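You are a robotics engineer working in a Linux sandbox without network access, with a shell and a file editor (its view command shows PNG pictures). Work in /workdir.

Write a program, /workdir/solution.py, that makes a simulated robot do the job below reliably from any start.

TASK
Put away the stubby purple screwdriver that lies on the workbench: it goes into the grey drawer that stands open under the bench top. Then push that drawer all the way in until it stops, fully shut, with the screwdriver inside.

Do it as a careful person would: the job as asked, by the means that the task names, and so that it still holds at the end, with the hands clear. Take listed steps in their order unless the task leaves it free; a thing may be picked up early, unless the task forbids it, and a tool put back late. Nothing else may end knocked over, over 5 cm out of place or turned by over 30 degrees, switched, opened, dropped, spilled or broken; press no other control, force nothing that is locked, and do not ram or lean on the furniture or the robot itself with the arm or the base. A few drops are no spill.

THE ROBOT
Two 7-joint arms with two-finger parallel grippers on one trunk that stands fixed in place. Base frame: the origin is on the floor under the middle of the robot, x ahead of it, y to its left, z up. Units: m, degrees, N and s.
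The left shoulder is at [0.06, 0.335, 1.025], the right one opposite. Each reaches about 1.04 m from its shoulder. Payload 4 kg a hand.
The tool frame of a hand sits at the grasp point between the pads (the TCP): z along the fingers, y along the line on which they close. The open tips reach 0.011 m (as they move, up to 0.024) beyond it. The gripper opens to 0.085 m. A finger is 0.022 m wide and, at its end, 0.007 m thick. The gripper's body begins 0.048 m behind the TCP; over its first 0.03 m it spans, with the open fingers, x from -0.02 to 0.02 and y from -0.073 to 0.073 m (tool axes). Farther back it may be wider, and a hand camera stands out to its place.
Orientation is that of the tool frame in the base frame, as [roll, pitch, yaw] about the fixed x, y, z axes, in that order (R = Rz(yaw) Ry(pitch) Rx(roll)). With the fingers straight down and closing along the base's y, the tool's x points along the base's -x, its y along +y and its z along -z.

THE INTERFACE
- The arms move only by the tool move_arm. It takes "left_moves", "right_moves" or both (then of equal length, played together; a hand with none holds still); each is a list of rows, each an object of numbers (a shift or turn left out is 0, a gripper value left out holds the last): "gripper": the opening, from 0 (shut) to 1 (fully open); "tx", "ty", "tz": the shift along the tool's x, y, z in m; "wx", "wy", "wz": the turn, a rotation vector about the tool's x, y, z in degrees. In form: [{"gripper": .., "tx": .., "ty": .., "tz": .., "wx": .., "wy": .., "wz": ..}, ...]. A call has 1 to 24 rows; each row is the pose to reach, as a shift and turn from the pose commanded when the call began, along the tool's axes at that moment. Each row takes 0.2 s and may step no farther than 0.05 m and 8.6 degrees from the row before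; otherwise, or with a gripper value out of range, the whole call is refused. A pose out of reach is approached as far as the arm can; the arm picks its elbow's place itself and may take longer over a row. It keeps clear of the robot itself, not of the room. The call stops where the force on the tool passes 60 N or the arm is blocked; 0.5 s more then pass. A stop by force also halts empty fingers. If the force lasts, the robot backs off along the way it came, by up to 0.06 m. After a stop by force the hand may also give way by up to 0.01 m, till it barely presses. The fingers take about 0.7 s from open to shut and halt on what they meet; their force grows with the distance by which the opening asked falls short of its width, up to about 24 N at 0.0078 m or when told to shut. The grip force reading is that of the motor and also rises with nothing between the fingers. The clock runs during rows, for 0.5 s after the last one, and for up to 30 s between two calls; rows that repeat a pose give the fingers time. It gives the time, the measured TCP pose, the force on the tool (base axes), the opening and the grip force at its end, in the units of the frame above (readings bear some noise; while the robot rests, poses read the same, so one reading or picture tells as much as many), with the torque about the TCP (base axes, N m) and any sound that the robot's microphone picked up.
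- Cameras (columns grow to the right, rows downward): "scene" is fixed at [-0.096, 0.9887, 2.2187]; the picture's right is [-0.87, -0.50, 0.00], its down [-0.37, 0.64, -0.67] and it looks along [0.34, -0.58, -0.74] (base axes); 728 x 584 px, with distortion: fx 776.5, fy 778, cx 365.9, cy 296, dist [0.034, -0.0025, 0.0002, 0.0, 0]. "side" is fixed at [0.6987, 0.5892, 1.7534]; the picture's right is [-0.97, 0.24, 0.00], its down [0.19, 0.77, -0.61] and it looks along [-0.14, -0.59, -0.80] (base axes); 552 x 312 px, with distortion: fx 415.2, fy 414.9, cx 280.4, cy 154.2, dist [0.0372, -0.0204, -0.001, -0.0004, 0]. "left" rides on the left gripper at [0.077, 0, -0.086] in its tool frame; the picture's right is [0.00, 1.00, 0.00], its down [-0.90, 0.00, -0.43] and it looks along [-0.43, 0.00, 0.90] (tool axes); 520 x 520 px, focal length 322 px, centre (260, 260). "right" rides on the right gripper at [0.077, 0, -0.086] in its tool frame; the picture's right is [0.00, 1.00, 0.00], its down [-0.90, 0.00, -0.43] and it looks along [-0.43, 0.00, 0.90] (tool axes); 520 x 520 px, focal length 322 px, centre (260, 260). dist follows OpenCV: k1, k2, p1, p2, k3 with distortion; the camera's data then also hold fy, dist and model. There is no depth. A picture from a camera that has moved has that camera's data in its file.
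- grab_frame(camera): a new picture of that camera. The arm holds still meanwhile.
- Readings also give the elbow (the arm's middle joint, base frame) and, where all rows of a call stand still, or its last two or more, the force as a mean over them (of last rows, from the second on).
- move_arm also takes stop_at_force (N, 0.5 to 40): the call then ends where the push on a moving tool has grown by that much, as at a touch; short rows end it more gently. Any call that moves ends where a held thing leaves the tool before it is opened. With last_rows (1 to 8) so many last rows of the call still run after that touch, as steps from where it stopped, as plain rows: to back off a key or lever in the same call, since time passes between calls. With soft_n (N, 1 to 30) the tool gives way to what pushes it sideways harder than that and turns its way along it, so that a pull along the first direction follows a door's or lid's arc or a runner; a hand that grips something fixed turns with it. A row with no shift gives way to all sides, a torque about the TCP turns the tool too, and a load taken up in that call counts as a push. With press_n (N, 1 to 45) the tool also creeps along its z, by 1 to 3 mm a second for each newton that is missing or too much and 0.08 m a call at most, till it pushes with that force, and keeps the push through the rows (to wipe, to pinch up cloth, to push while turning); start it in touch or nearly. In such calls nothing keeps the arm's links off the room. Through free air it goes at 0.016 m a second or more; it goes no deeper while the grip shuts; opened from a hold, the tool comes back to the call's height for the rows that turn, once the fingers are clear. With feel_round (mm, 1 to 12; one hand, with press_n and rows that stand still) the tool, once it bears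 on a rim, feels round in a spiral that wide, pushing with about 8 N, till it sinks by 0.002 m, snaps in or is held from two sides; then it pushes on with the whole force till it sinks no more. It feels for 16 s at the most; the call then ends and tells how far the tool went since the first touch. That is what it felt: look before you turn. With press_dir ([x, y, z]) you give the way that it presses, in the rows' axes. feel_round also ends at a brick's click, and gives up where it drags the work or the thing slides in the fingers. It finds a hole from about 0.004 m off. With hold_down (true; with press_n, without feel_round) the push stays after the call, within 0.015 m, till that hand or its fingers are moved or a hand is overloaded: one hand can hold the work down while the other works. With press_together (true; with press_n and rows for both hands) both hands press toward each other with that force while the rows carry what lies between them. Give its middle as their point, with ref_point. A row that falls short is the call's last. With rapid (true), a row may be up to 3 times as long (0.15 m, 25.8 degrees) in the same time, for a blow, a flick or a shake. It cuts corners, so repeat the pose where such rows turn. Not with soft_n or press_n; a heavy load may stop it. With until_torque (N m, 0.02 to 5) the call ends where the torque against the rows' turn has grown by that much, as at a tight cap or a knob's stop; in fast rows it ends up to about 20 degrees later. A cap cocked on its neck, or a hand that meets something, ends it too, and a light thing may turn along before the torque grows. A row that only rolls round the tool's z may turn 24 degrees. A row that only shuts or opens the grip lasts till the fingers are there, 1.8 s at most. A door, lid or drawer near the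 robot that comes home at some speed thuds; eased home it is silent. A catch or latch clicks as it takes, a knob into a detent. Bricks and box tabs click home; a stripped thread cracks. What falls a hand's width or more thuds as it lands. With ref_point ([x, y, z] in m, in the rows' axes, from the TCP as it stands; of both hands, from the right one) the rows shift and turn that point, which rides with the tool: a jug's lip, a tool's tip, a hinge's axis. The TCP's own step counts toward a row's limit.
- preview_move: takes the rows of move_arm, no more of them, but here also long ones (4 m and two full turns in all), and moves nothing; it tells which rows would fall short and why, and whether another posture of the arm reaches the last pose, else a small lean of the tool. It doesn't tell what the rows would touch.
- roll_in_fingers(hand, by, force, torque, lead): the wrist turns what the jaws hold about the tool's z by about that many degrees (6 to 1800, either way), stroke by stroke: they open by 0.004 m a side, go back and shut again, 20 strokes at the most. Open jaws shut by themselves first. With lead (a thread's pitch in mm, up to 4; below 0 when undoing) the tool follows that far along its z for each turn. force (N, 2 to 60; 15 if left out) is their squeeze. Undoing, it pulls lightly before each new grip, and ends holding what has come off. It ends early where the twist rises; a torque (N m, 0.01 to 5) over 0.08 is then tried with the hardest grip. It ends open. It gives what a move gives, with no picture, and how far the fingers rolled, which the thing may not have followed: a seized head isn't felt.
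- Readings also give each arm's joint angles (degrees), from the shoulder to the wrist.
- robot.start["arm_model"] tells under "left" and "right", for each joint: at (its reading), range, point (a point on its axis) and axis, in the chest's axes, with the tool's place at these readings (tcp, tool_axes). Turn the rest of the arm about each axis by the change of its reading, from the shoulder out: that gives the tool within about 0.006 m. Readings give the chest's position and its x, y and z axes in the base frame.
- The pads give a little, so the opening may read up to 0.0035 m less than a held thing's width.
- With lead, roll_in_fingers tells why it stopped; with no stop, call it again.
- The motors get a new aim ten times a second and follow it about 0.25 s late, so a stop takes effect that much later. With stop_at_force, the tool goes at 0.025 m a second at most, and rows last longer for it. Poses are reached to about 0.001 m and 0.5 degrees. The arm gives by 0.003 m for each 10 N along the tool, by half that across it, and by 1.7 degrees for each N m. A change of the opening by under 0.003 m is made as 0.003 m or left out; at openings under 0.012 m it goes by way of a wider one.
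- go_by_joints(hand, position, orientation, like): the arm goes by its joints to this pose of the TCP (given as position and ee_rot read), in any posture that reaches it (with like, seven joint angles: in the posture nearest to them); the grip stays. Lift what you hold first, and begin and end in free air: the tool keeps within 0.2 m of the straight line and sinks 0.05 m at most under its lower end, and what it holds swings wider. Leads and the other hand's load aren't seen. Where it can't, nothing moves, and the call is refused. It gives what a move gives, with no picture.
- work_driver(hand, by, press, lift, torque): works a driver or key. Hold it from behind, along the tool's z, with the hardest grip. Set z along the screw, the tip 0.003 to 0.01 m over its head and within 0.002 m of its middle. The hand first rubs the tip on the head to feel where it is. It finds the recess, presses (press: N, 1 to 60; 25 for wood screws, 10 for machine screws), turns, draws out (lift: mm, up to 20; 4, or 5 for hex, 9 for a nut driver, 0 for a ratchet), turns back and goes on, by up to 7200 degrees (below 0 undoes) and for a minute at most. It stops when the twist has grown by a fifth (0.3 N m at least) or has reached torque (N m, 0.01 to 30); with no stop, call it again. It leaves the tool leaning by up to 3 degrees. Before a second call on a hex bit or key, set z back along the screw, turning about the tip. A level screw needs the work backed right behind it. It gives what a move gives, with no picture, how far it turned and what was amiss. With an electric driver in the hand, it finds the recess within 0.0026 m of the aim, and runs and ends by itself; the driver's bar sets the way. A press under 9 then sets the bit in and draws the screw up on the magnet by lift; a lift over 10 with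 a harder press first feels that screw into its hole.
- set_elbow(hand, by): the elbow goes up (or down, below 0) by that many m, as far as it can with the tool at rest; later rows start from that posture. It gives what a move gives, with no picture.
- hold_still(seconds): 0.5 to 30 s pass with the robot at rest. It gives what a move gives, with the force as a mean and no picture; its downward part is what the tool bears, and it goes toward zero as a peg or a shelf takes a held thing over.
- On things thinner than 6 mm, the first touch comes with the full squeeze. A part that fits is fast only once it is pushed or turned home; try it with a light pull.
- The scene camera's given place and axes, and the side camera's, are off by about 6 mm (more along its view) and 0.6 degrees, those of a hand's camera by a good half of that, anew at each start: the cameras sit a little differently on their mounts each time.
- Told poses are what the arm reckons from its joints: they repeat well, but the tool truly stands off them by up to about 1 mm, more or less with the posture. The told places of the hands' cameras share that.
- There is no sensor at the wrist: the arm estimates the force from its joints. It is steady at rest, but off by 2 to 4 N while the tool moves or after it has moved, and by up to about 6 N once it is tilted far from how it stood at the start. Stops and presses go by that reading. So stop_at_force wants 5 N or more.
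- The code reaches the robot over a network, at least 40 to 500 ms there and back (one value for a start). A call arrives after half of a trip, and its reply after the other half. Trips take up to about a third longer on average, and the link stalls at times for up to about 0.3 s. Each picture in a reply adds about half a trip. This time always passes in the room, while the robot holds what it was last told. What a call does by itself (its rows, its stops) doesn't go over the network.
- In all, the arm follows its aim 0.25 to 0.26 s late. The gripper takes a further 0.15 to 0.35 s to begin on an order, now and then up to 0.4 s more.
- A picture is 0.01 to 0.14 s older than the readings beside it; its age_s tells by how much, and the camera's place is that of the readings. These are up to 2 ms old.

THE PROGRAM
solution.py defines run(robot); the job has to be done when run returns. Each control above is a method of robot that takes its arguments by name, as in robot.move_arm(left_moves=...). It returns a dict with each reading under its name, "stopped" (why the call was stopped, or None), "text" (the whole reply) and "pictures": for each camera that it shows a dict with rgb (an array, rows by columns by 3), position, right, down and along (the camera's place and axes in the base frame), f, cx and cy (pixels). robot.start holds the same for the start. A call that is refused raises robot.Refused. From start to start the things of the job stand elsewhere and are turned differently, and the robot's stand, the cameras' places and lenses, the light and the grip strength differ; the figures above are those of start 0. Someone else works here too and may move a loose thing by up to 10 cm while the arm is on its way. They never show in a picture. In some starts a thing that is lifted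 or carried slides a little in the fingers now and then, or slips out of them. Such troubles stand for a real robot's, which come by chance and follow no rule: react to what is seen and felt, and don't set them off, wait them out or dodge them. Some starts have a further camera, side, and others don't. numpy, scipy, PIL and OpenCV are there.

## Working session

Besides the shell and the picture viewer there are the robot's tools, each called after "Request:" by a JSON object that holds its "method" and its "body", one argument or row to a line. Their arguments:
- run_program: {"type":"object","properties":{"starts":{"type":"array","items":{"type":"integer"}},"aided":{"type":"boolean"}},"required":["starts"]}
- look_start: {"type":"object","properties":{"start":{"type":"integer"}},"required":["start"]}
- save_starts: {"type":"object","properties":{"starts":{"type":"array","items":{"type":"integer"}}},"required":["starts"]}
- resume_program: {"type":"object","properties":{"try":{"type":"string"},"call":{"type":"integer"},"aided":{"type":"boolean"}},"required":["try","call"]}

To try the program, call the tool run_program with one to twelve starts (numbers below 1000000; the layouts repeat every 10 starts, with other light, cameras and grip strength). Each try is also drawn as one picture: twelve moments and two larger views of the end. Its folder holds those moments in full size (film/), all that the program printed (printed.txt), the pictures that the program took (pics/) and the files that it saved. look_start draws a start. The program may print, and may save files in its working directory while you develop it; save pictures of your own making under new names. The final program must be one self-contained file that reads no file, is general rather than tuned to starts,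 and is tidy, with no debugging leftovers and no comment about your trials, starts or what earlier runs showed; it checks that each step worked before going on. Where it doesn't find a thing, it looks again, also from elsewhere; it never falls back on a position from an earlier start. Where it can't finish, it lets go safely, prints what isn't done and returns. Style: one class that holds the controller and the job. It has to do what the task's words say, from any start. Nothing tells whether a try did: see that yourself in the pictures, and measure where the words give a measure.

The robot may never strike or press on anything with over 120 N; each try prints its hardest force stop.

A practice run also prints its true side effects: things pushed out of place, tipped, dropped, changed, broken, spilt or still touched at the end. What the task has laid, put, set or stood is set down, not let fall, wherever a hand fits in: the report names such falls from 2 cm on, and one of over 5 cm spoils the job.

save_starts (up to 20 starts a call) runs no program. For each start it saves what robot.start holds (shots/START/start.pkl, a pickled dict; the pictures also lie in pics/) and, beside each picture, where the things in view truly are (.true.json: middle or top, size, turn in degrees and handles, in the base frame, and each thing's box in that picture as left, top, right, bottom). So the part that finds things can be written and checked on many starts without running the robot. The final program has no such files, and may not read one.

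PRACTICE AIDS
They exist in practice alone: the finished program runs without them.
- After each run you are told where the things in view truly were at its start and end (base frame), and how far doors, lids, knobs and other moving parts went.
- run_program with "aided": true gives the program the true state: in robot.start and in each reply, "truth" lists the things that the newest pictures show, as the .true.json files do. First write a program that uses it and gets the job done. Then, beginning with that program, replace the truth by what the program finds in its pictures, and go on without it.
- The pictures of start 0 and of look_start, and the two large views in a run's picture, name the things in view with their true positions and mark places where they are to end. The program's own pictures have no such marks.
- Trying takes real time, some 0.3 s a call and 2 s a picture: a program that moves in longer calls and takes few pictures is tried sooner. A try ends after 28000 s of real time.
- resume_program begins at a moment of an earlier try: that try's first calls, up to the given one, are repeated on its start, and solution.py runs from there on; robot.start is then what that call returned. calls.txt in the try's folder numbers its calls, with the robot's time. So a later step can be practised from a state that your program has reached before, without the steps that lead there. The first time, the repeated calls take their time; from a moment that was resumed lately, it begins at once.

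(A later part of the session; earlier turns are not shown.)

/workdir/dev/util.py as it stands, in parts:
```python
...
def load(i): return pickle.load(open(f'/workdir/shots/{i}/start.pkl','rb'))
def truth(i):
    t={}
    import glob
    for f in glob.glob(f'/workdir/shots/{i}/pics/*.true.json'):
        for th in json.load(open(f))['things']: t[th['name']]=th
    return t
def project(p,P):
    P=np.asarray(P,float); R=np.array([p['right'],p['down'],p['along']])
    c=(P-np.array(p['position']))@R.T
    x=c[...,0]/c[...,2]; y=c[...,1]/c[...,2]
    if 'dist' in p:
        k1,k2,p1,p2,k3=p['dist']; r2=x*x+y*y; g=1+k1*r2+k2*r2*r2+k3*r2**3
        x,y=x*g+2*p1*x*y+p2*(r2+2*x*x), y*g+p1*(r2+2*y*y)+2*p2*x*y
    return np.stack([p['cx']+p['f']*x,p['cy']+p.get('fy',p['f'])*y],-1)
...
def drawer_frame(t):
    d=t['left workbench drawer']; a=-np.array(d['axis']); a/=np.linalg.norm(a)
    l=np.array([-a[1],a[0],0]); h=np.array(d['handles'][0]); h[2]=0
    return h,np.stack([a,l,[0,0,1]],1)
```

View /workdir/dev/z.png

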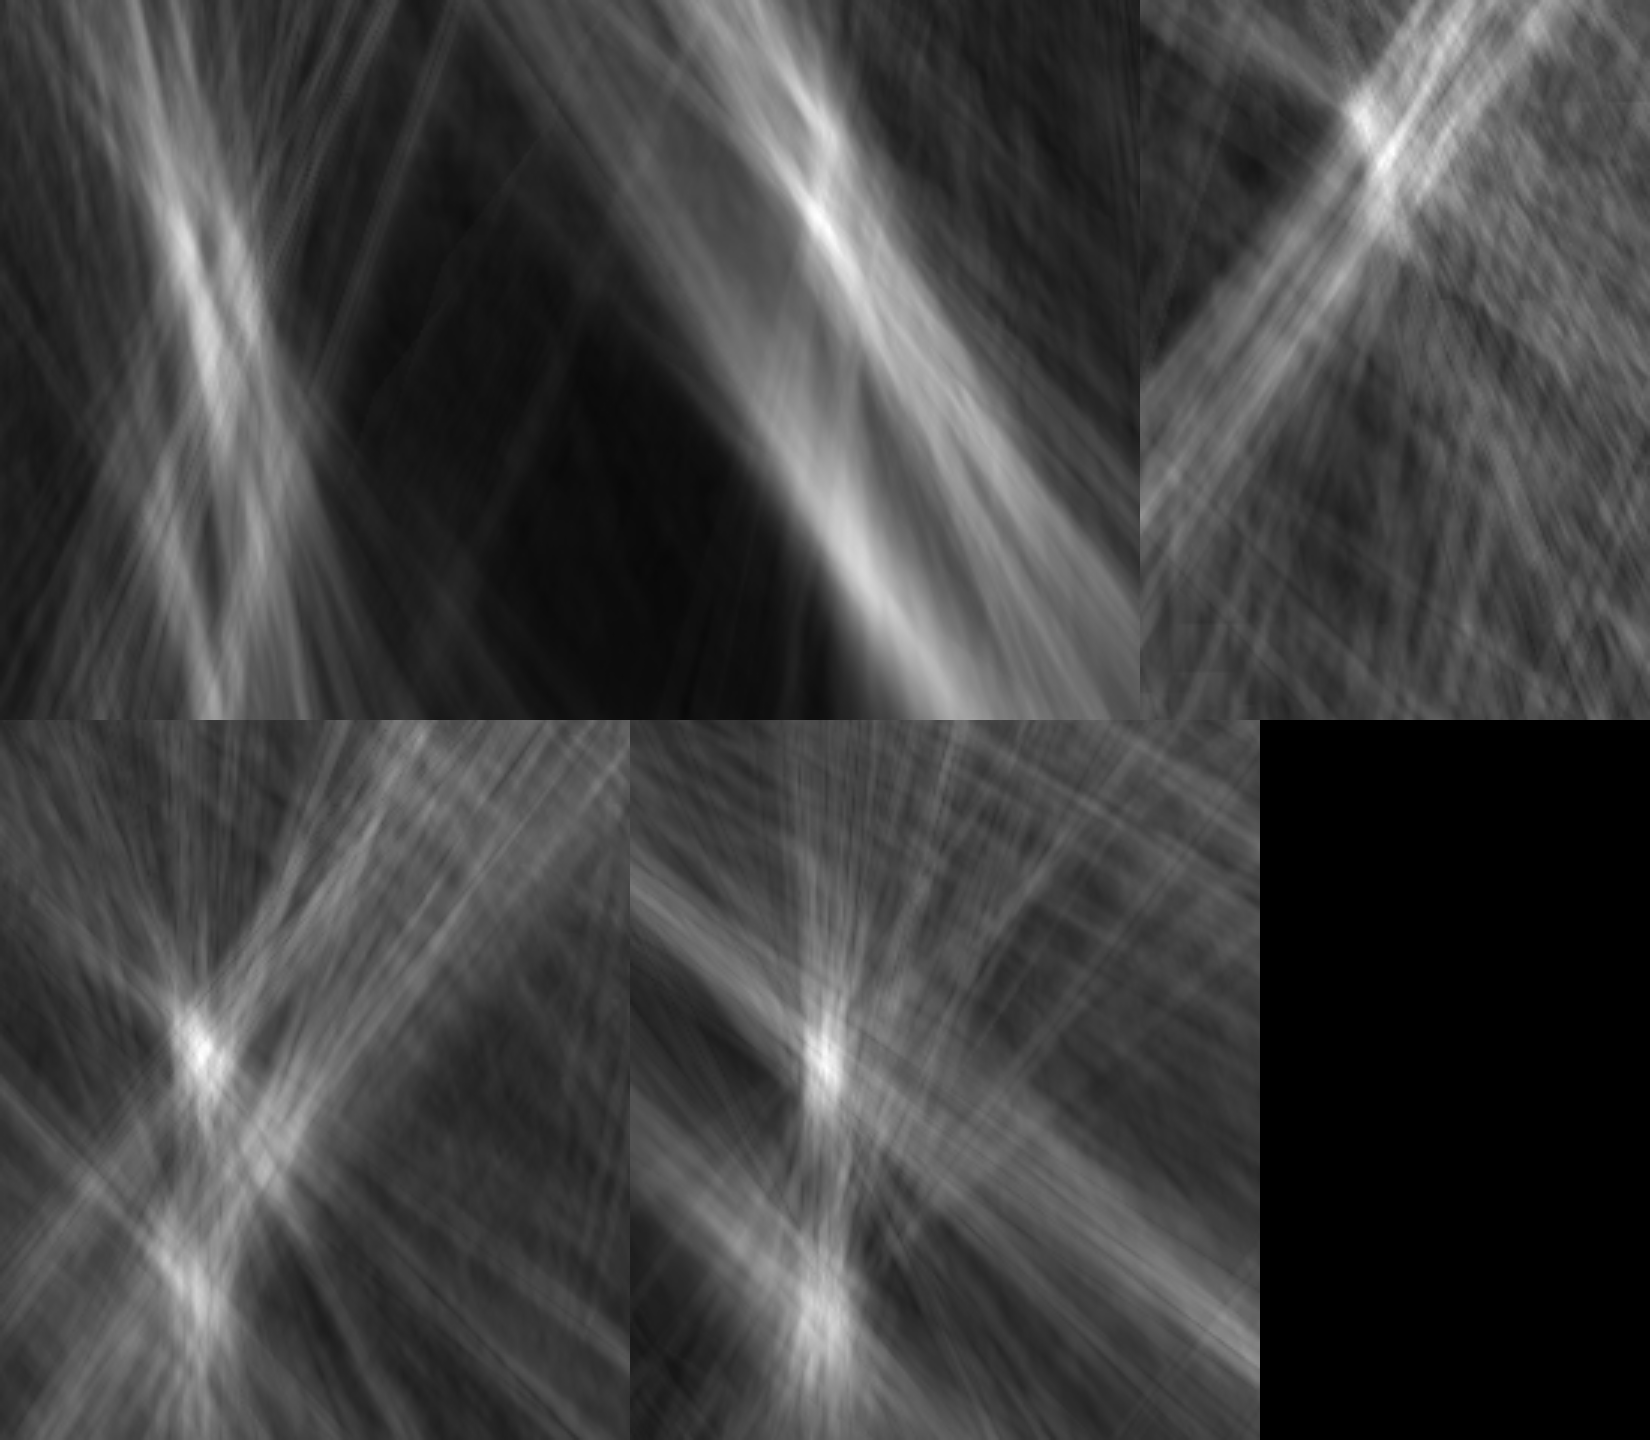

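```bash
cd /workdir; cat > solution.py <<'E'
import numpy as np, pickle, time
from scipy.spatial.transform import Rotation as Rot
def run(robot):
    st={'r':robot.start}
    print({k:v for k,v in robot.start.items() if k in('truth',)})
    cmd={h:(np.array(robot.start[h+'_position']),Rot.from_euler('xyz',robot.start[h+'_ee_rot'],degrees=True).as_matrix()) for h in('left','right')}
    def rows(h,p,R,n,grip=None):
        p0,R0=cmd[h]; t=R0.T@(p-p0); w=Rot.from_matrix(R0.T@R).as_rotvec(degrees=True)
        out=[]
        for k in range(1,n+1):
            d=dict(zip(('tx','ty','tz','wx','wy','wz'),map(float,np.r_[t,w]*k/n)))
            if grip is not None: d['gripper']=grip
            out.append(d)
        return out
    def go(h,p,R,grip=None,step=0.04,**kw):
        p=np.array(p,float); p0,R0=cmd[h]
        n=int(max(np.linalg.norm(p-p0)/step,np.degrees(Rot.from_matrix(R0.T@R).magnitude())/8))+1
        rr=rows(h,p,R,n,grip)
        pv=robot.preview_move(**{h+'_moves':rr}); print('PREVIEW',{k:v for k,v in pv.items() if k!='pictures'})
        r=robot.move_arm(**{h+'_moves':rr},**kw); cmd[h]=(p,R)
        print('MOVE',p,r['text'],list(r),list(r['pictures'])); return r
    def ori(az,tilt,roll):
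        return (Rot.from_euler('z',az,degrees=True)*Rot.from_euler('y',180-tilt,degrees=True)*Rot.from_euler('z',roll,degrees=True)).as_matrix()
    go('right',[0.35,-0.45,1.15],ori(0,0,0))
    shots=[]
    def snap():
        r=robot.grab_frame(camera='left'); print('GRAB',list(r),r['text']); shots.append(r['pictures']['left'])
    go('left',[0.5,0.005,1.15],ori(0,0,0)); snap()
    go('left',[0.55,0.005,1.1],ori(0,0,90)); snap()
    go('left',[0.55,0.005,1.05],ori(0,0,170)); snap()
    go('left',[0.33,0.13,1.0],ori(0,0,90)); snap()
    go('left',[0.40,0.13,0.76],ori(0,30,90),grip=0); snap()
    pv=robot.preview_move(left_moves=[dict(tz=0.2),dict(tx=0.9),dict(wz=-170)]); print(pv)
    pv=robot.preview_move(left_moves=[dict(wz=-120),dict(wz=-240)]); print(pv)
    pv=robot.preview_move(left_moves=[dict(wz=120),dict(wz=240)]); print(pv)
    go('left',[0.50,0.13,0.75],ori(0,50,90),stop_at_force=30,step=.02); snap()
    go('left',[0.60,0.13,0.74],ori(0,70,90),stop_at_force=30,step=.02); snap()
    go('left',[0.66,0.13,0.735],ori(0,78,90),stop_at_force=30,step=.02); snap()
    r=go('left',[0.70,0.13,0.735],ori(0,78,90),stop_at_force=30,step=.002); snap()
    print(robot.hold_still(seconds=1)['text'])
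    r=robot.move_arm(left_moves=[dict(tz=0)]); print(r['text'])
    r=robot.move_arm(left_moves=[dict(tz=-0.04),dict(tz=-0.08),dict(tz=-0.12)]); print(r['text']); snap()
    pickle.dump(shots,open('shots.pkl','wb'))
E
```

```text
(no output)
```

Request:
{"method": "run_program", "body": {
  "starts": [0],
  "aided": true
}}

```text
start 0: the program ran to its end; ended at 39 s after 36 calls; force stops 0; side effects: none; picture: runs/002_start0/film.png
truly, at the start (base frame, m): purple stubby screwdriver middle [0.867, -0.052, 0.871], turned 79.0 degrees; left workbench drawer middle [0.641, 0.005, 0.735], slid to 0.27 (shut 0.0, open 0.565)
truly, at the end (base frame, m): purple stubby screwdriver middle [0.867, -0.052, 0.871], turned 79.0 degrees; left workbench drawer inside top [0.754, 0.005, 0.707], turned -90.0 degrees; left workbench drawer middle [0.641, 0.005, 0.735], slid to 0.27 (shut 0.0, open 0.565); fifteen amp spare fuse holder middle [1.0, 0.04, 0.866], turned -90.0 degrees; new blue fifteen amp fuse middle [1.0, 0.04, 0.875], turned -90.0 degrees
truly, parts that move: left workbench drawer slides from 0 (shut) to 565 (open) mm: 270 at the start, 270 to 270 on the way, 270 at the end; fuse tester key slides from 0 (shut) to 2 (open) mm: -0 at the start, -0 to -0 on the way, -0 at the end
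stopped', 'text', 'taken', 'truth', 'pictures'] taken
time: 36.0
left_position: [0.6307, 0.205, 0.8288]
left_ee_rot: [102.9, -0.3, 157.6]
left_contact_force: [-4.8, -2.0, 1.3]
left_mean force: [-4.86, -1.96, 1.3]
left_moment: [0.26, -0.04, 0.0]
left_grip_width: 0.0
left_grasp_force: 12.7
left_joint angles: [33.5, 76.2, -17.4, 64.6, 80.5, 102.2, 125.2]
left_elbow: [0.4039, 0.11, 1.127]
right_position: [0.3493, -0.4497, 1.1501]
right_ee_rot: [179.8, 0.0, -180.0]
right_contact_force: [2.4, -1.6, 0.4]
right_mean force: [2.41, -1.62, 0.37]
right_moment: [0.14, 0.28, -0.03]
right_grip_width: 0.0853
right_grasp_force: 0.0
right_joint angles: [-92.9, 22.1, -99.6, 86.0, 21.8, 97.3, 175.4]
right_elbow: [0.04, -0.4821, 1.4171]
chest position: [-0.0, -0.0, 1.0246]
chest axes: [[1.0, 0.0, 0.0001], [0.0, 1.0, 0.0], [-0.0001, 0.0, 1.0]]
time: 36.8
left_position: [0.6307, 0.205, 0.8288]
left_ee_rot: [102.9, -0.3, 157.6]
left_contact_force: [-4.8, -1.9, 1.3]
left_mean force: [-4.86, -1.93, 1.29]
left_moment: [0.25, -0.05, -0.01]
left_grip_width: 0.0
left_grasp_force: 13.3
left_joint angles: [33.5, 76.2, -17.4, 64.6, 80.5, 102.2, 125.2]
left_elbow: [0.4039, 0.11, 1.127]
right_position: [0.3493, -0.4497, 1.1501]
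right_ee_rot: [179.8, 0.0, -180.0]
right_contact_force: [2.4, -1.6, 0.4]
right_mean force: [2.41, -1.63, 0.37]
right_moment: [0.14, 0.31, -0.06]
right_grip_width: 0.0853
right_grasp_force: 0.0
right_joint angles: [-92.9, 22.1, -99.6, 86.0, 21.8, 97.3, 175.4]
right_elbow: [0.04, -0.4821, 1.4171]
left joints allow a turn about the tool's z of: [50.0, -360.0]
chest position: [-0.0, -0.0, 1.0246]
chest axes: [[1.0, 0.0, 0.0001], [0.0, 1.0, 0.0], [-0.0001, 0.0, 1.0]]
time: 38.8
left_position: [0.5875, 0.0971, 0.8554]
left_ee_rot: [103.0, -0.3, 157.5]
left_contact_force: [0.2, 0.3, 0.4]
left_moment: [0.08, 0.21, 0.21]
left_grip_width: 0.0
left_grasp_force: 12.9
left_joint angles: [48.1, 77.4, -7.9, 50.9, 67.8, 106.6, 133.8]
left_elbow: [0.338, 0.028, 1.117]
right_position: [0.3495, -0.4496, 1.15]
right_ee_rot: [179.8, 0.0, -180.0]
right_contact_force: [2.4, -1.4, 0.2]
right_moment: [0.14, 0.28, -0.05]
right_grip_width: 0.0853
right_grasp_force: 0.1
right_joint angles: [-92.8, 22.1, -99.6, 86.0, 21.8, 97.3, 175.4]
right_elbow: [0.04, -0.4821, 1.4171]
left joints allow a turn about the tool's z of: [40.0, -360.0]
chest position: [0.0001, -0.0, 1.0246]
chest axes: [[1.0, 0.0, 0.0], [0.0, 1.0, 0.0], [0.0, 0.0, 1.0]]
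GRAB ['stopped', 'text', 'taken', 'truth', 'pictures'] taken
```

```bash
cd /workdir; ls runs/002_start0 runs/002_start0/pics | head -70; cat runs/002_start0/calls.txt | cut -c1-200 | head -50; grep -v -E "^(right_|chest|left_grasp|left_grip|left_moment)" runs/002_start0/printed.txt | cut -c1-700 | head -150
```

```text
runs/002_start0:
calls.txt
film
film.png
pics
printed.txt
shots.pkl
solution.py

runs/002_start0/pics:
000_left.json
000_left.png
000_right.json
000_right.png
000_scene.json
000_scene.png
000_side.json
000_side.png
006_left.json
006_left.png
009_left.json
009_left.png
013_left.json
013_left.png
016_left.json
016_left.png
019_left.json
019_left.png
027_left.json
027_left.png
030_left.json
030_left.png
034_left.json
034_left.png
038_left.json
038_left.png
042_left.json
042_left.png
1 0.1 s preview_move
2 3.2 s move_arm
3 3.4 s preview_move
4 6.0 s move_arm
5 6.1 s grab_frame
6 6.3 s preview_move
7 9.8 s move_arm
8 10.0 s grab_frame
9 10.2 s preview_move
10 11.0 s move_arm
11 11.2 s grab_frame
12 11.4 s preview_move
13 13.4 s move_arm
14 13.6 s grab_frame
15 13.8 s preview_move
16 15.9 s move_arm
17 16.1 s grab_frame
18 16.3 s preview_move
19 16.4 s preview_move
20 16.5 s preview_move
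21 16.7 s preview_move
22 21.3 s move_arm
23 21.4 s grab_frame
24 21.6 s preview_move
25 26.3 s move_arm
26 26.4 s grab_frame
27 26.6 s preview_move
28 30.0 s move_arm
29 30.2 s grab_frame
30 30.4 s preview_move
31 34.1 s move_arm
32 34.3 s grab_frame
33 36.0 s hold_still
34 36.8 s move_arm
35 38.8 s move_arm
36 38.9 s grab_frame
{'truth': [{'name': 'purple stubby screwdriver', 'centre': [0.867, -0.052, 0.871], 'size': [0.08, 0.022, 0.022], 'yaw': 79.0, 'tilt': 0, 'foot_top_z': [0.86, 0.882]}, {'name': 'left workbench drawer', 'centre': [0.641, 0.005, 0.735], 'handles': [[0.396, 0.005, 0.758]], 'moves': 'slides', 'axis': [-1.0, 0.0, 0.0], 'now': 0.27, 'shut_open': [0.0, 0.565]}]}
PREVIEW {'stopped': None, 'text': 'every row is in reach', 'every row is in reach': '', 'truth': [{'name': 'purple stubby screwdriver', 'centre': [0.867, -0.052, 0.871], 'size': [0.08, 0.022, 0.022], 'yaw': 79.0, 'tilt': 0, 'foot_top_z': [0.86, 0.882]}, {'name': 'left workbench drawer', 'centre': [0.641, 0.005, 0.735], 'handles': [[0.396, 0.005, 0.758]], 'moves': 'slides', 'axis': [-1.0, 0.0, 0.0], 'now': 0.27, 'shut_open': [0.0, 0.565]}]}
MOVE [ 0.35 -0.45  1.15] time: 3.2
left_position: [0.4169, 0.1939, 1.1626]
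left_ee_rot: [-180.0, 0.0, 179.9]
left_contact_force: [-0.3, -0.1, 0.3]
left_joint angles: [4.5, 10.6, -20.7, 74.1, 3.7, 96.0, 155.6]
left_elbow: [0.135, 0.33, 1.4389]
right joints allow a turn about the tool's z of: [360.0, -30.0]
PREVIEW {'stopped': None, 'text': 'every row is in reach', 'every row is in reach': '', 'truth': [{'name': 'purple stubby screwdriver', 'centre': [0.867, -0.052, 0.871], 'size': [0.08, 0.022, 0.022], 'yaw': 79.0, 'tilt': 0, 'foot_top_z': [0.86, 0.882]}, {'name': 'left workbench drawer', 'centre': [0.641, 0.005, 0.735], 'handles': [[0.396, 0.005, 0.758]], 'moves': 'slides', 'axis': [-1.0, 0.0, 0.0], 'now': 0.27, 'shut_open': [0.0, 0.565]}]}
MOVE [0.5   0.005 1.15 ] time: 6.0
left_position: [0.4997, 0.0056, 1.1502]
left_ee_rot: [-180.0, 0.0, 179.9]
left_contact_force: [-0.9, 0.5, 1.2]
left_joint angles: [29.0, 37.3, -22.1, 36.2, 13.8, 108.0, 137.6]
left_elbow: [0.284, 0.212, 1.3609]
left joints allow a turn about the tool's z of: [40.0, -330.0]
GRAB ['stopped', 'text', 'taken', 'truth', 'pictures'] taken
PREVIEW {'stopped': None, 'text': 'left hand would fall short: row 8, 9, 10, 11, 12 (row 8: joint 6, 7 at its end (1 is at the shoulder); short by 0.005 m and 7.0 degrees; another posture of the arm reaches the last pose)', 'left hand would fall short': 'row 8, 9, 10, 11, 12 (row 8: joint 6, 7 at its end (1 is at the shoulder); short by 0.005 m and 7.0 degrees; another posture of the arm reaches the last pose)', 'truth': [{'name': 'purple stubby screwdriver', 'centre': [0.867, -0.052, 0.871], 'size': [0.08, 0.022, 0.022], 'yaw': 79.0, 'tilt': 0, 'foot_top_z': [0.86, 0.882]}, {'name': 'left workbench drawer', 'centre': [0.641, 0.005, 0.735], 'handles': [[0.396, 0.005, 0.758]], 'moves': 'slide
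MOVE [0.55  0.005 1.1  ] time: 9.8
left_position: [0.5282, 0.0052, 1.12]
left_ee_rot: [-180.0, 0.1, 126.7]
left_contact_force: [-0.7, 0.3, 1.0]
left_joint angles: [17.3, 53.7, -87.4, 35.2, 65.3, 117.4, 175.5]
left_elbow: [0.384, 0.241, 1.2789]
left hand out of reach, approached as far as the arm can: row 8 (row 8: joint 6, 7 at its end (1 is at the shoulder); short by 0.005 m and 7.0 degrees)
left joints allow a turn about the tool's z of: [0.0, -360.0]
GRAB ['stopped', 'text', 'taken', 'truth', 'pictures'] taken
PREVIEW {'stopped': None, 'text': 'left hand would fall short: row 1, 2, 3, 4, 5, 6, 7, 8, 9, 10, 11 (row 1: joint 6, 7 at its end (1 is at the shoulder); short by 0.003 m and 6.0 degrees; another posture of the arm reaches the last pose)', 'left hand would fall short': 'row 1, 2, 3, 4, 5, 6, 7, 8, 9, 10, 11 (row 1: joint 6, 7 at its end (1 is at the shoulder); short by 0.003 m and 6.0 degrees; another posture of the arm reaches the last pose)', 'truth': [{'name': 'purple stubby screwdriver', 'centre': [0.867, -0.052, 0.871], 'size': [0.08, 0.022, 0.022], 'yaw': 79.0, 'tilt': 0, 'foot_top_z': [0.86, 0.882]}, {'name': 'left workbench drawer', 'centre': [0.641, 0.005, 0.735], 'handles': [[0.39
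MOVE [0.55  0.005 1.05 ] time: 11.0
left_position: [0.5277, 0.0061, 1.1184]
left_ee_rot: [-179.9, 0.6, 125.6]
left_contact_force: [-1.4, 0.3, 1.2]
left_joint angles: [16.2, 54.2, -90.1, 37.1, 66.6, 117.2, 175.1]
left_elbow: [0.3881, 0.2471, 1.2762]
left hand out of reach, approached as far as the arm can: row 1 (row 1: joint 6, 7 at its end (1 is at the shoulder); short by 0.003 m and 6.0 degrees)
left joints allow a turn about the tool's z of: [0.0, -360.0]
GRAB ['stopped', 'text', 'taken', 'truth', 'pictures'] taken
PREVIEW {'stopped': None, 'text': 'left hand would fall short: row 5, 6, 7, 8, 9, 10, 11 (row 5: joint 6 at its end (1 is at the shoulder); short by 0.01 m and 3.0 degrees; no clear posture reaches the last pose from here; it does with the tool turned by [-27.0, -13.0, 0.0] degrees about the base axes)', 'left hand would fall short': 'row 5, 6, 7, 8, 9, 10, 11 (row 5: joint 6 at its end (1 is at the shoulder); short by 0.01 m and 3.0 degrees; no clear posture reaches the last pose from here; it does with the tool turned by [-27.0, -13.0, 0.0] degrees about the base axes)', 'truth': [{'name': 'purple stubby screwdriver', 'centre': [0.867, -0.052, 0.871], 'size': [0.08, 0.022, 0.022], 'yaw': 7
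MOVE [0.33 0.13 1.  ] time: 13.4
left_position: [0.5195, -0.0989, 1.0985]
left_ee_rot: [-179.8, 0.8, 158.5]
left_contact_force: [-0.5, 1.4, 0.4]
left_joint angles: [39.7, 57.2, -57.9, 9.0, 53.8, 116.9, 153.3]
left_elbow: [0.3351, 0.1119, 1.2569]
left hand out of reach, approached as far as the arm can: row 5 (row 5: joint 6 at its end (1 is at the shoulder); short by 0.01 m and 3.0 degrees)
left joints allow a turn about the tool's z of: [20.0, -330.0]
GRAB ['stopped', 'text', 'taken', 'truth', 'pictures'] taken
PREVIEW {'stopped': None, 'text': 'every row is in reach', 'every row is in reach': '', 'truth': [{'name': 'purple stubby screwdriver', 'centre': [0.867, -0.052, 0.871], 'size': [0.08, 0.022, 0.022], 'yaw': 79.0, 'tilt': 0, 'foot_top_z': [0.86, 0.882]}, {'name': 'left workbench drawer', 'centre': [0.641, 0.005, 0.735], 'handles': [[0.396, 0.005, 0.758]], 'moves': 'slides', 'axis': [-1.0, 0.0, 0.0], 'now': 0.27, 'shut_open': [0.0, 0.565]}]}
MOVE [0.4  0.13 0.76] time: 15.9
left_position: [0.5479, -0.0351, 0.8587]
left_ee_rot: [150.3, 0.7, 158.8]
left_contact_force: [-0.3, 0.2, 1.7]
left_joint angles: [36.6, 66.4, -41.5, 47.3, 59.7, 97.6, 133.3]
left_elbow: [0.373, 0.107, 1.197]
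left joints allow a turn about the tool's z of: [40.0, -340.0]
GRAB ['stopped', 'text', 'taken', 'truth', 'pictures'] taken
{'stopped': None, 'text': "left hand would fall short: row 2, 3 (row 2: the arm would meet the robot's body; short by 0.487 m and 0.0 degrees; another posture of the arm reaches the last pose)", 'left hand would fall short': "row 2, 3 (row 2: the arm would meet the robot's body; short by 0.487 m and 0.0 degrees; another posture of the arm reaches the last pose)", 'truth': [{'name': 'purple stubby screwdriver', 'centre': [0.867, -0.052, 0.871], 'size': [0.08, 0.022, 0.022], 'yaw': 79.0, 'tilt': 0, 'foot_top_z': [0.86, 0.882]}, {'name': 'left workbench drawer', 'centre': [0.641, 0.005, 0.735], 'handles': [[0.396, 0.005, 0.758]], 'moves': 'slides', 'axis': [-1.0, 0.0, 0.0], 'now': 0.27, 'shut_o
{'stopped': None, 'text': 'every row is in reach', 'every row is in reach': '', 'truth': [{'name': 'purple stubby screwdriver', 'centre': [0.867, -0.052, 0.871], 'size': [0.08, 0.022, 0.022], 'yaw': 79.0, 'tilt': 0, 'foot_top_z': [0.86, 0.882]}, {'name': 'left workbench drawer', 'centre': [0.641, 0.005, 0.735], 'handles': [[0.396, 0.005, 0.758]], 'moves': 'slides', 'axis': [-1.0, 0.0, 0.0], 'now': 0.27, 'shut_open': [0.0, 0.565]}], 'pictures': {}}
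{'stopped': None, 'text': 'left hand would fall short: row 1, 2 (row 1: joint 7 at its end (1 is at the shoulder); short by 0.0 m and 74.0 degrees; another posture of the arm reaches the last pose)', 'left hand would fall short': 'row 1, 2 (row 1: joint 7 at its end (1 is at the shoulder); short by 0.0 m and 74.0 degrees; another posture of the arm reaches the last pose)', 'truth': [{'name': 'purple stubby screwdriver', 'centre': [0.867, -0.052, 0.871], 'size': [0.08, 0.022, 0.022], 'yaw': 79.0, 'tilt': 0, 'foot_top_z': [0.86, 0.882]}, {'name': 'left workbench drawer', 'centre': [0.641, 0.005, 0.735], 'handles': [[0.396, 0.005, 0.758]], 'moves': 'slides', 'axis': [-1.0, 0.0, 0.0], 'now': 0.2
PREVIEW {'stopped': None, 'text': 'every row is in reach', 'every row is in reach': '', 'truth': [{'name': 'purple stubby screwdriver', 'centre': [0.867, -0.052, 0.871], 'size': [0.08, 0.022, 0.022], 'yaw': 79.0, 'tilt': 0, 'foot_top_z': [0.86, 0.882]}, {'name': 'left workbench drawer', 'centre': [0.641, 0.005, 0.735], 'handles': [[0.396, 0.005, 0.758]], 'moves': 'slides', 'axis': [-1.0, 0.0, 0.0], 'now': 0.27, 'shut_open': [0.0, 0.565]}]}
MOVE [0.5  0.13 0.75] time: 21.3
left_position: [0.5838, 0.0574, 0.8473]
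left_ee_rot: [130.0, 0.7, 158.6]
left_contact_force: [-1.2, -0.4, -0.1]
left_joint angles: [36.7, 69.6, -32.7, 53.0, 68.7, 101.8, 131.7]
left_elbow: [0.3791, 0.1, 1.1751]
left joints allow a turn about the tool's z of: [40.0, -320.0]
GRAB ['stopped', 'text', 'taken', 'truth', 'pictures'] taken
PREVIEW {'stopped': None, 'text': 'every row is in reach', 'every row is in reach': '', 'truth': [{'name': 'purple stubby screwdriver', 'centre': [0.867, -0.052, 0.871], 'size': [0.08, 0.022, 0.022], 'yaw': 79.0, 'tilt': 0, 'foot_top_z': [0.86, 0.882]}, {'name': 'left workbench drawer', 'centre': [0.641, 0.005, 0.735], 'handles': [[0.396, 0.005, 0.758]], 'moves': 'slides', 'axis': [-1.0, 0.0, 0.0], 'now': 0.27, 'shut_open': [0.0, 0.565]}, {'name': 'fifteen amp spare fuse holder', 'centre': [1.0, 0.04, 0.866], 'size': [0.045, 0.045, 0.012], 'yaw': -90.0, 'tilt': 0, 'foot_top_z': [0.86, 0.872]}, {'name': 'new blue fifteen amp fuse', 'centre': [1.0, 0.04, 0.875], 'size': [0.019, 0.005, 0.018], 
MOVE [0.6  0.13 0.74] time: 26.3
left_position: [0.6206, 0.1504, 0.8377]
left_ee_rot: [110.4, 0.5, 158.6]
left_contact_force: [-2.2, -0.3, -0.1]
left_joint angles: [35.4, 75.0, -22.9, 57.7, 77.7, 104.3, 129.1]
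left_elbow: [0.394, 0.1, 1.136]
left joints allow a turn about the tool's z of: [40.0, -310.0]
GRAB ['stopped', 'text', 'taken', 'truth', 'pictures'] taken
PREVIEW {'stopped': None, 'text': 'every row is in reach', 'every row is in reach': '', 'truth': [{'name': 'purple stubby screwdriver', 'centre': [0.867, -0.052, 0.871], 'size': [0.08, 0.022, 0.022], 'yaw': 79.0, 'tilt': 0, 'foot_top_z': [0.86, 0.882]}, {'name': 'left workbench drawer', 'centre': [0.641, 0.005, 0.735], 'handles': [[0.396, 0.005, 0.758]], 'moves': 'slides', 'axis': [-1.0, 0.0, 0.0], 'now': 0.27, 'shut_open': [0.0, 0.565]}, {'name': 'fifteen amp spare fuse holder', 'centre': [1.0, 0.04, 0.866], 'size': [0.045, 0.045, 0.012], 'yaw': -90.0, 'tilt': 0, 'foot_top_z': [0.86, 0.872]}, {'name': 'new blue fifteen amp fuse', 'centre': [1.0, 0.04, 0.875], 'size': [0.019, 0.005, 0.018], 
MOVE [0.66  0.13  0.735] time: 30.0
left_position: [0.6309, 0.1934, 0.8321]
left_ee_rot: [102.6, 0.3, 157.8]
left_contact_force: [-2.9, 0.1, 0.1]
left_joint angles: [34.4, 76.9, -17.9, 62.1, 80.7, 103.7, 126.0]
left_elbow: [0.4012, 0.103, 1.1222]
left joints allow a turn about the tool's z of: [50.0, -310.0]
stopped in row 4 (left hand): the force on the tool changed by as much as was asked; the commanded pose now lies on the row's line, as far along as the tool got ['stopped', 'text', 'time', 'left_position', 'left_ee_rot', 'left_contact_force', 'left_moment', 'left_grip_width', 'left_grasp_force', 'left_joint angles', 'left_elbow', 'right_position', 'right_ee_rot', 'right_contact_force', 'right_moment', 'right_grip_width', 'right_grasp_force', 'right_joint angles', 'right_elbow', "left joints allow a turn about the tool's z of", 'chest position', 'chest axes', 'stopped in row 4 (left hand)', 'truth', 'pictures'] []
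GRAB ['stopped', 'text', 'taken', 'truth', 'pictures'] taken
PREVIEW {'stopped': None, 'text': 'every row is in reach', 'every row is in reach': '', 'truth': [{'name': 'purple stubby screwdriver', 'centre': [0.867, -0.052, 0.871], 'size': [0.08, 0.022, 0.022], 'yaw': 79.0, 'tilt': 0, 'foot_top_z': [0.86, 0.882]}, {'name': 'left workbench drawer', 'centre': [0.641, 0.005, 0.735], 'handles': [[0.396, 0.005, 0.758]], 'moves': 'slides', 'axis': [-1.0, 0.0, 0.0], 'now': 0.27, 'shut_open': [0.0, 0.565]}, {'name': 'new air filter', 'centre': [1.02, 0.22, 0.89], 'size': [0.217, 0.167, 0.06], 'yaw': -90.0, 'tilt': 0, 'foot_top_z': [0.86, 0.92]}, {'name': 'fifteen amp spare fuse holder', 'centre': [1.0, 0.04, 0.866], 'size': [0.045, 0.045, 0.012], 'yaw': -90.0,
MOVE [0.7   0.13  0.735] time: 34.1
left_position: [0.6307, 0.205, 0.8288]
left_ee_rot: [102.9, -0.3, 157.6]
left_contact_force: [-4.6, -1.8, 1.6]
left_joint angles: [33.5, 76.2, -17.4, 64.6, 80.5, 102.2, 125.2]
left_elbow: [0.4039, 0.11, 1.127]
left joints allow a turn about the tool's z of: [50.0, -360.0]
stopped in row 16 (left hand): the force on the tool changed by as much as was asked; the commanded pose now lies on the row's line, as far along as the tool got ['stopped', 'text', 'time', 'left_position', 'left_ee_rot', 'left_contact_force', 'left_moment', 'left_grip_width', 'left_grasp_force', 'left_joint angles', 'left_elbow', 'right_position', 'right_ee_rot', 'right_contact_force', 'right_moment', 'right_grip_width', 'right_grasp_force', 'right_joint angles', 'right_elbow', "left joints allow a turn about the tool's z of", 'chest position', 'chest axes', 'stopped in row 16 (left hand)', 'truth', 'pictures'] []
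GRAB ['stopped', 'text', 'taken', 'truth', 'pictures'] taken
time: 36.0
left_position: [0.6307, 0.205, 0.8288]
left_ee_rot: [102.9, -0.3, 157.6]
left_contact_force: [-4.8, -2.0, 1.3]
left_mean force: [-4.86, -1.96, 1.3]
left_joint angles: [33.5, 76.2, -17.4, 64.6, 80.5, 102.2, 125.2]
left_elbow: [0.4039, 0.11, 1.127]
time: 36.8
left_position: [0.6307, 0.205, 0.8288]
left_ee_rot: [102.9, -0.3, 157.6]
left_contact_force: [-4.8, -1.9, 1.3]
left_mean force: [-4.86, -1.93, 1.29]
left_joint angles: [33.5, 76.2, -17.4, 64.6, 80.5, 102.2, 125.2]
left_elbow: [0.4039, 0.11, 1.127]
left joints allow a turn about the tool's z of: [50.0, -360.0]
time: 38.8
left_position: [0.5875, 0.0971, 0.8554]
left_ee_rot: [103.0, -0.3, 157.5]
left_contact_force: [0.2, 0.3, 0.4]
left_joint angles: [48.1, 77.4, -7.9, 50.9, 67.8, 106.6, 133.8]
left_elbow: [0.338, 0.028, 1.117]
left joints allow a turn about the tool's z of: [40.0, -360.0]
GRAB ['stopped', 'text', 'taken', 'truth', 'pictures'] taken
```

View /workdir/runs/002_start0/film.png

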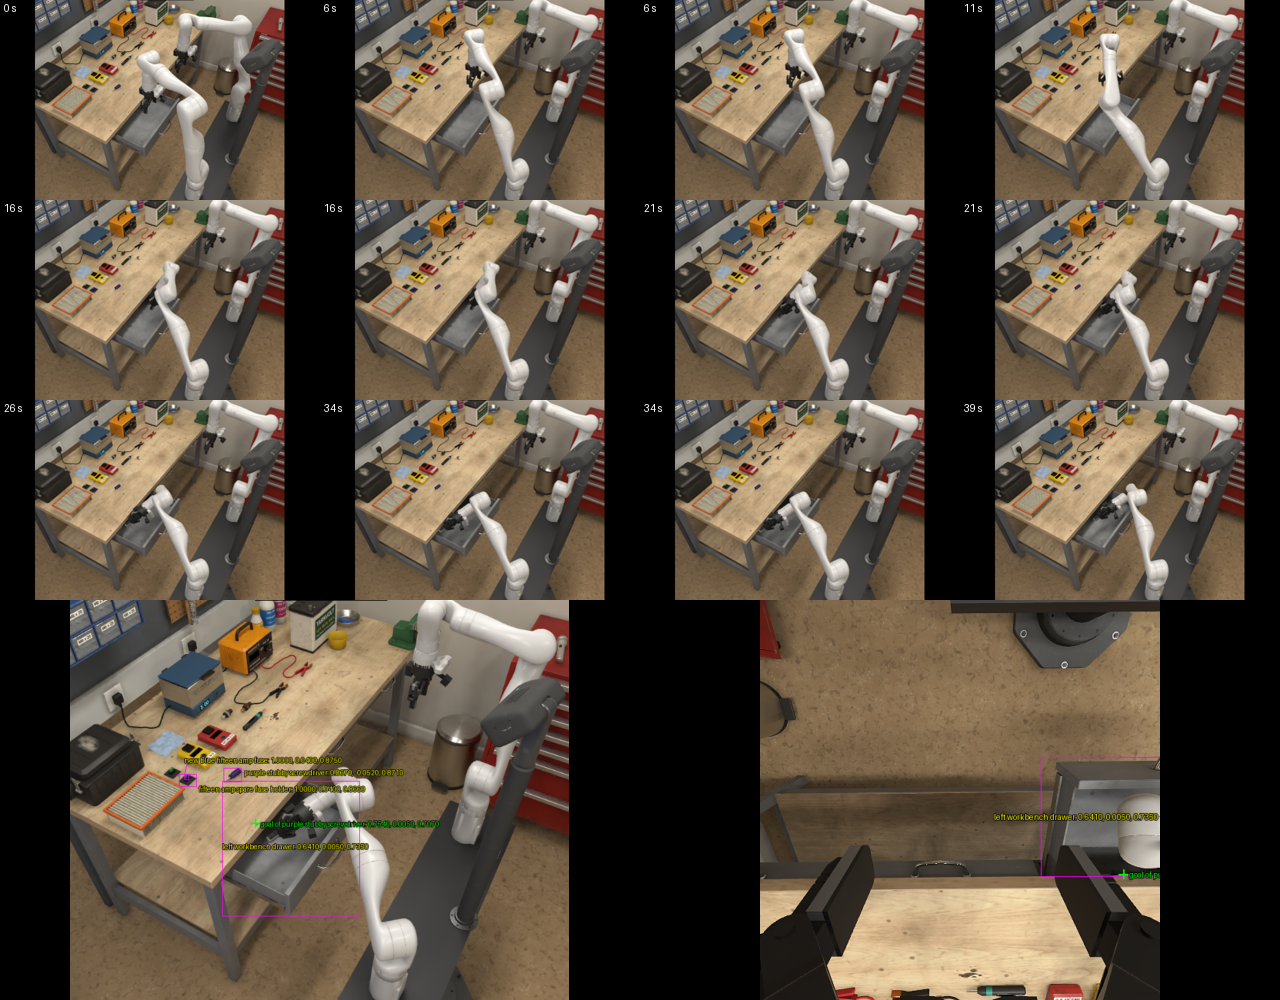

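```bash
cd /workdir; cat > dev/col.py <<'E'
import sys; sys.path.insert(0,'dev')
from util import *
tiles=[]
for i in range(20):
    s=load(i); t=truth(i); o,R=drawer_frame(t); sd=t['purple stubby screwdriver']
    line=f'{i:2d} '
    for c,p in s['pictures'].items():
        g=np.log(cv2.GaussianBlur(p['rgb'].astype(np.float32),(0,0),1)+8)
        ax=np.array([np.cos(np.radians(sd['yaw'])),np.sin(np.radians(sd['yaw'])),0])
        uv=project(p,np.array(sd['centre'])-0.015*ax)
        u,v=int(uv[0]),int(uv[1])
        if 20<u<g.shape[1]-20 and 20<v<g.shape[0]-20:
            w=g[v-20:v+20,u-20:u+20].reshape(-1,3); sc=np.minimum(w[:,2]-w[:,1],9)
            k=sc>0.6*sc.max()
            if sc.max()>0.2:
                m=np.median(w[k],0); line+=f'{c[:2]} R-G {m[0]-m[1]:.2f} B-G {m[2]-m[1]:.2f} B {np.exp(m[2])-8:3.0f} | '
                tiles.append(cv2.resize(p['rgb'][v-20:v+20,u-20:u+20,::-1],None,fx=3,fy=3,interpolation=cv2.INTER_NEAREST))
    print(line)
while len(tiles)%14: tiles.append(tiles[0]*0)
cv2.imwrite('dev/z.png',np.vstack([np.hstack(tiles[k:k+14]) for k in range(0,len(tiles),14)]))
# drawer / wood / floor warmth
out=[]
for i in range(20):
    s=load(i); o,R=drawer_frame(truth(i))
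    for c,p in s['pictures'].items():
        g=np.log(cv2.GaussianBlur(p['rgb'].astype(np.float32),(0,0),1)+8)
        r=[]
        for A,L,z in [((.08,.18),(-.15,.15),.79),((.28,.42),(-.3,.3),.86),((-.15,-.05),(-.2,.2),.7)]:
            a,l=np.meshgrid(np.linspace(*A,10),np.linspace(*L,10)); uv=project(p,np.stack([a,l,z+0*a],-1)@R.T+o).reshape(-1,2).astype(int)
            ok=(uv[:,0]>=0)&(uv[:,1]>=0)&(uv[:,0]<g.shape[1])&(uv[:,1]<(300 if c in('left','right') else g.shape[0]))
            w=g[uv[ok,1],uv[ok,0]]
            r+=list(np.median(np.c_[w[:,0]-w[:,2],w[:,0]-w[:,1],np.exp(w[:,1])],0)) if ok.sum()>30 else [np.nan]*3
        out.append(r)
print(np.round(np.nanpercentile(np.array(out),[0,5,50,95,100],axis=0),2))
E
python3 dev/col.py
```

```text
 0 sc R-G 0.27 B-G 0.57 B  98 | ri R-G 0.21 B-G 0.50 B  88 | le R-G 0.27 B-G 0.52 B  72 | si R-G 0.24 B-G 0.47 B  76 | 
 1 sc R-G 0.31 B-G 0.63 B  88 | le R-G 0.26 B-G 0.64 B  82 | si R-G 0.24 B-G 0.28 B  75 | 
 2 sc R-G 0.33 B-G 0.68 B  85 | le R-G 0.28 B-G 0.57 B  86 | si R-G 0.26 B-G 0.34 B  72 | 
 3 sc R-G 0.28 B-G 0.54 B  86 | ri R-G 0.29 B-G 0.61 B  87 | si R-G 0.29 B-G 0.49 B  65 | 
 4 sc R-G 0.23 B-G 0.68 B 111 | ri R-G 0.26 B-G 0.73 B  77 | le R-G 0.28 B-G 0.65 B  90 | si R-G 0.15 B-G 0.35 B  88 | 
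 5 sc R-G 0.28 B-G 0.63 B  84 | ri R-G 0.27 B-G 0.66 B  63 | si R-G 0.20 B-G 0.32 B  69 | 
 6 sc R-G 0.24 B-G 0.69 B 107 | ri R-G 0.26 B-G 0.62 B 106 | le R-G 0.26 B-G 0.56 B 104 | si R-G 0.11 B-G 0.51 B 119 | 
 7 sc R-G 0.32 B-G 0.64 B  84 | ri R-G 0.23 B-G 0.63 B  84 | si R-G 0.29 B-G 0.33 B  77 | 
 8 sc R-G 0.24 B-G 0.51 B  70 | si R-G 0.31 B-G 0.56 B  65 | 
 9 sc R-G 0.25 B-G 0.59 B 105 | le R-G 0.34 B-G 0.58 B  85 | si R-G 0.24 B-G 0.50 B  77 | 
10 sc R-G 0.29 B-G 0.66 B  79 | ri R-G 0.26 B-G 0.49 B  84 | si R-G 0.21 B-G 0.24 B  81 | 
11 sc R-G 0.32 B-G 0.58 B  87 | le R-G 0.27 B-G 0.63 B  71 | si R-G 0.14 B-G 0.46 B  93 | 
12 sc R-G 0.32 B-G 0.62 B 101 | ri R-G 0.33 B-G 0.54 B  99 | le R-G 0.31 B-G 0.19 B  51 | si R-G 0.33 B-G 0.40 B  79 | 
13 sc R-G 0.26 B-G 0.59 B 114 | ri R-G 0.36 B-G 0.60 B  82 | le R-G 0.27 B-G 0.49 B  85 | si R-G 0.26 B-G 0.45 B  94 | 
14 sc R-G 0.32 B-G 0.68 B  63 | ri R-G 0.41 B-G 0.72 B  70 | le R-G 0.30 B-G 0.75 B 101 | si R-G 0.29 B-G 0.47 B  83 | 
15 sc R-G 0.36 B-G 0.63 B  99 | ri R-G 0.30 B-G 0.65 B  84 | 
16 sc R-G 0.33 B-G 0.78 B 105 | le R-G 0.25 B-G 0.68 B  95 | si R-G 0.20 B-G 0.67 B  86 | 
17 sc R-G 0.25 B-G 0.60 B  70 | ri R-G 0.24 B-G 0.56 B  63 | si R-G 0.19 B-G 0.30 B  60 | 
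18 sc R-G 0.24 B-G 0.57 B  77 | ri R-G 0.30 B-G 0.69 B  96 | le R-G 0.24 B-G 0.57 B  74 | si R-G 0.22 B-G 0.38 B  70 | 
19 sc R-G 0.33 B-G 0.64 B  79 | le R-G 0.38 B-G 0.34 B  52 | si R-G 0.28 B-G 0.32 B  55 | 
[[-1.6000e-01 -1.0000e-01  9.6970e+01  1.9000e-01  4.0000e-02  1.2893e+02
  -1.1000e-01 -6.0000e-02  3.5780e+01]
 [-7.0000e-02 -4.0000e-02  1.1012e+02  2.9000e-01  1.0000e-01  1.4127e+02
   1.1000e-01  5.0000e-02  6.4840e+01]
 [ 2.0000e-02  0.0000e+00  1.3471e+02  3.8000e-01  1.4000e-01  1.8219e+02
   4.5000e-01  1.7000e-01  1.1392e+02]
 [ 1.1000e-01  6.0000e-02  1.6454e+02  4.6000e-01  1.9000e-01  2.1403e+02
   5.6000e-01  2.2000e-01  1.5137e+02]
 [ 2.0000e-01  9.0000e-02  1.7952e+02  5.7000e-01  2.3000e-01  2.3504e+02
   5.8000e-01  2.4000e-01  1.5737e+02]]
```

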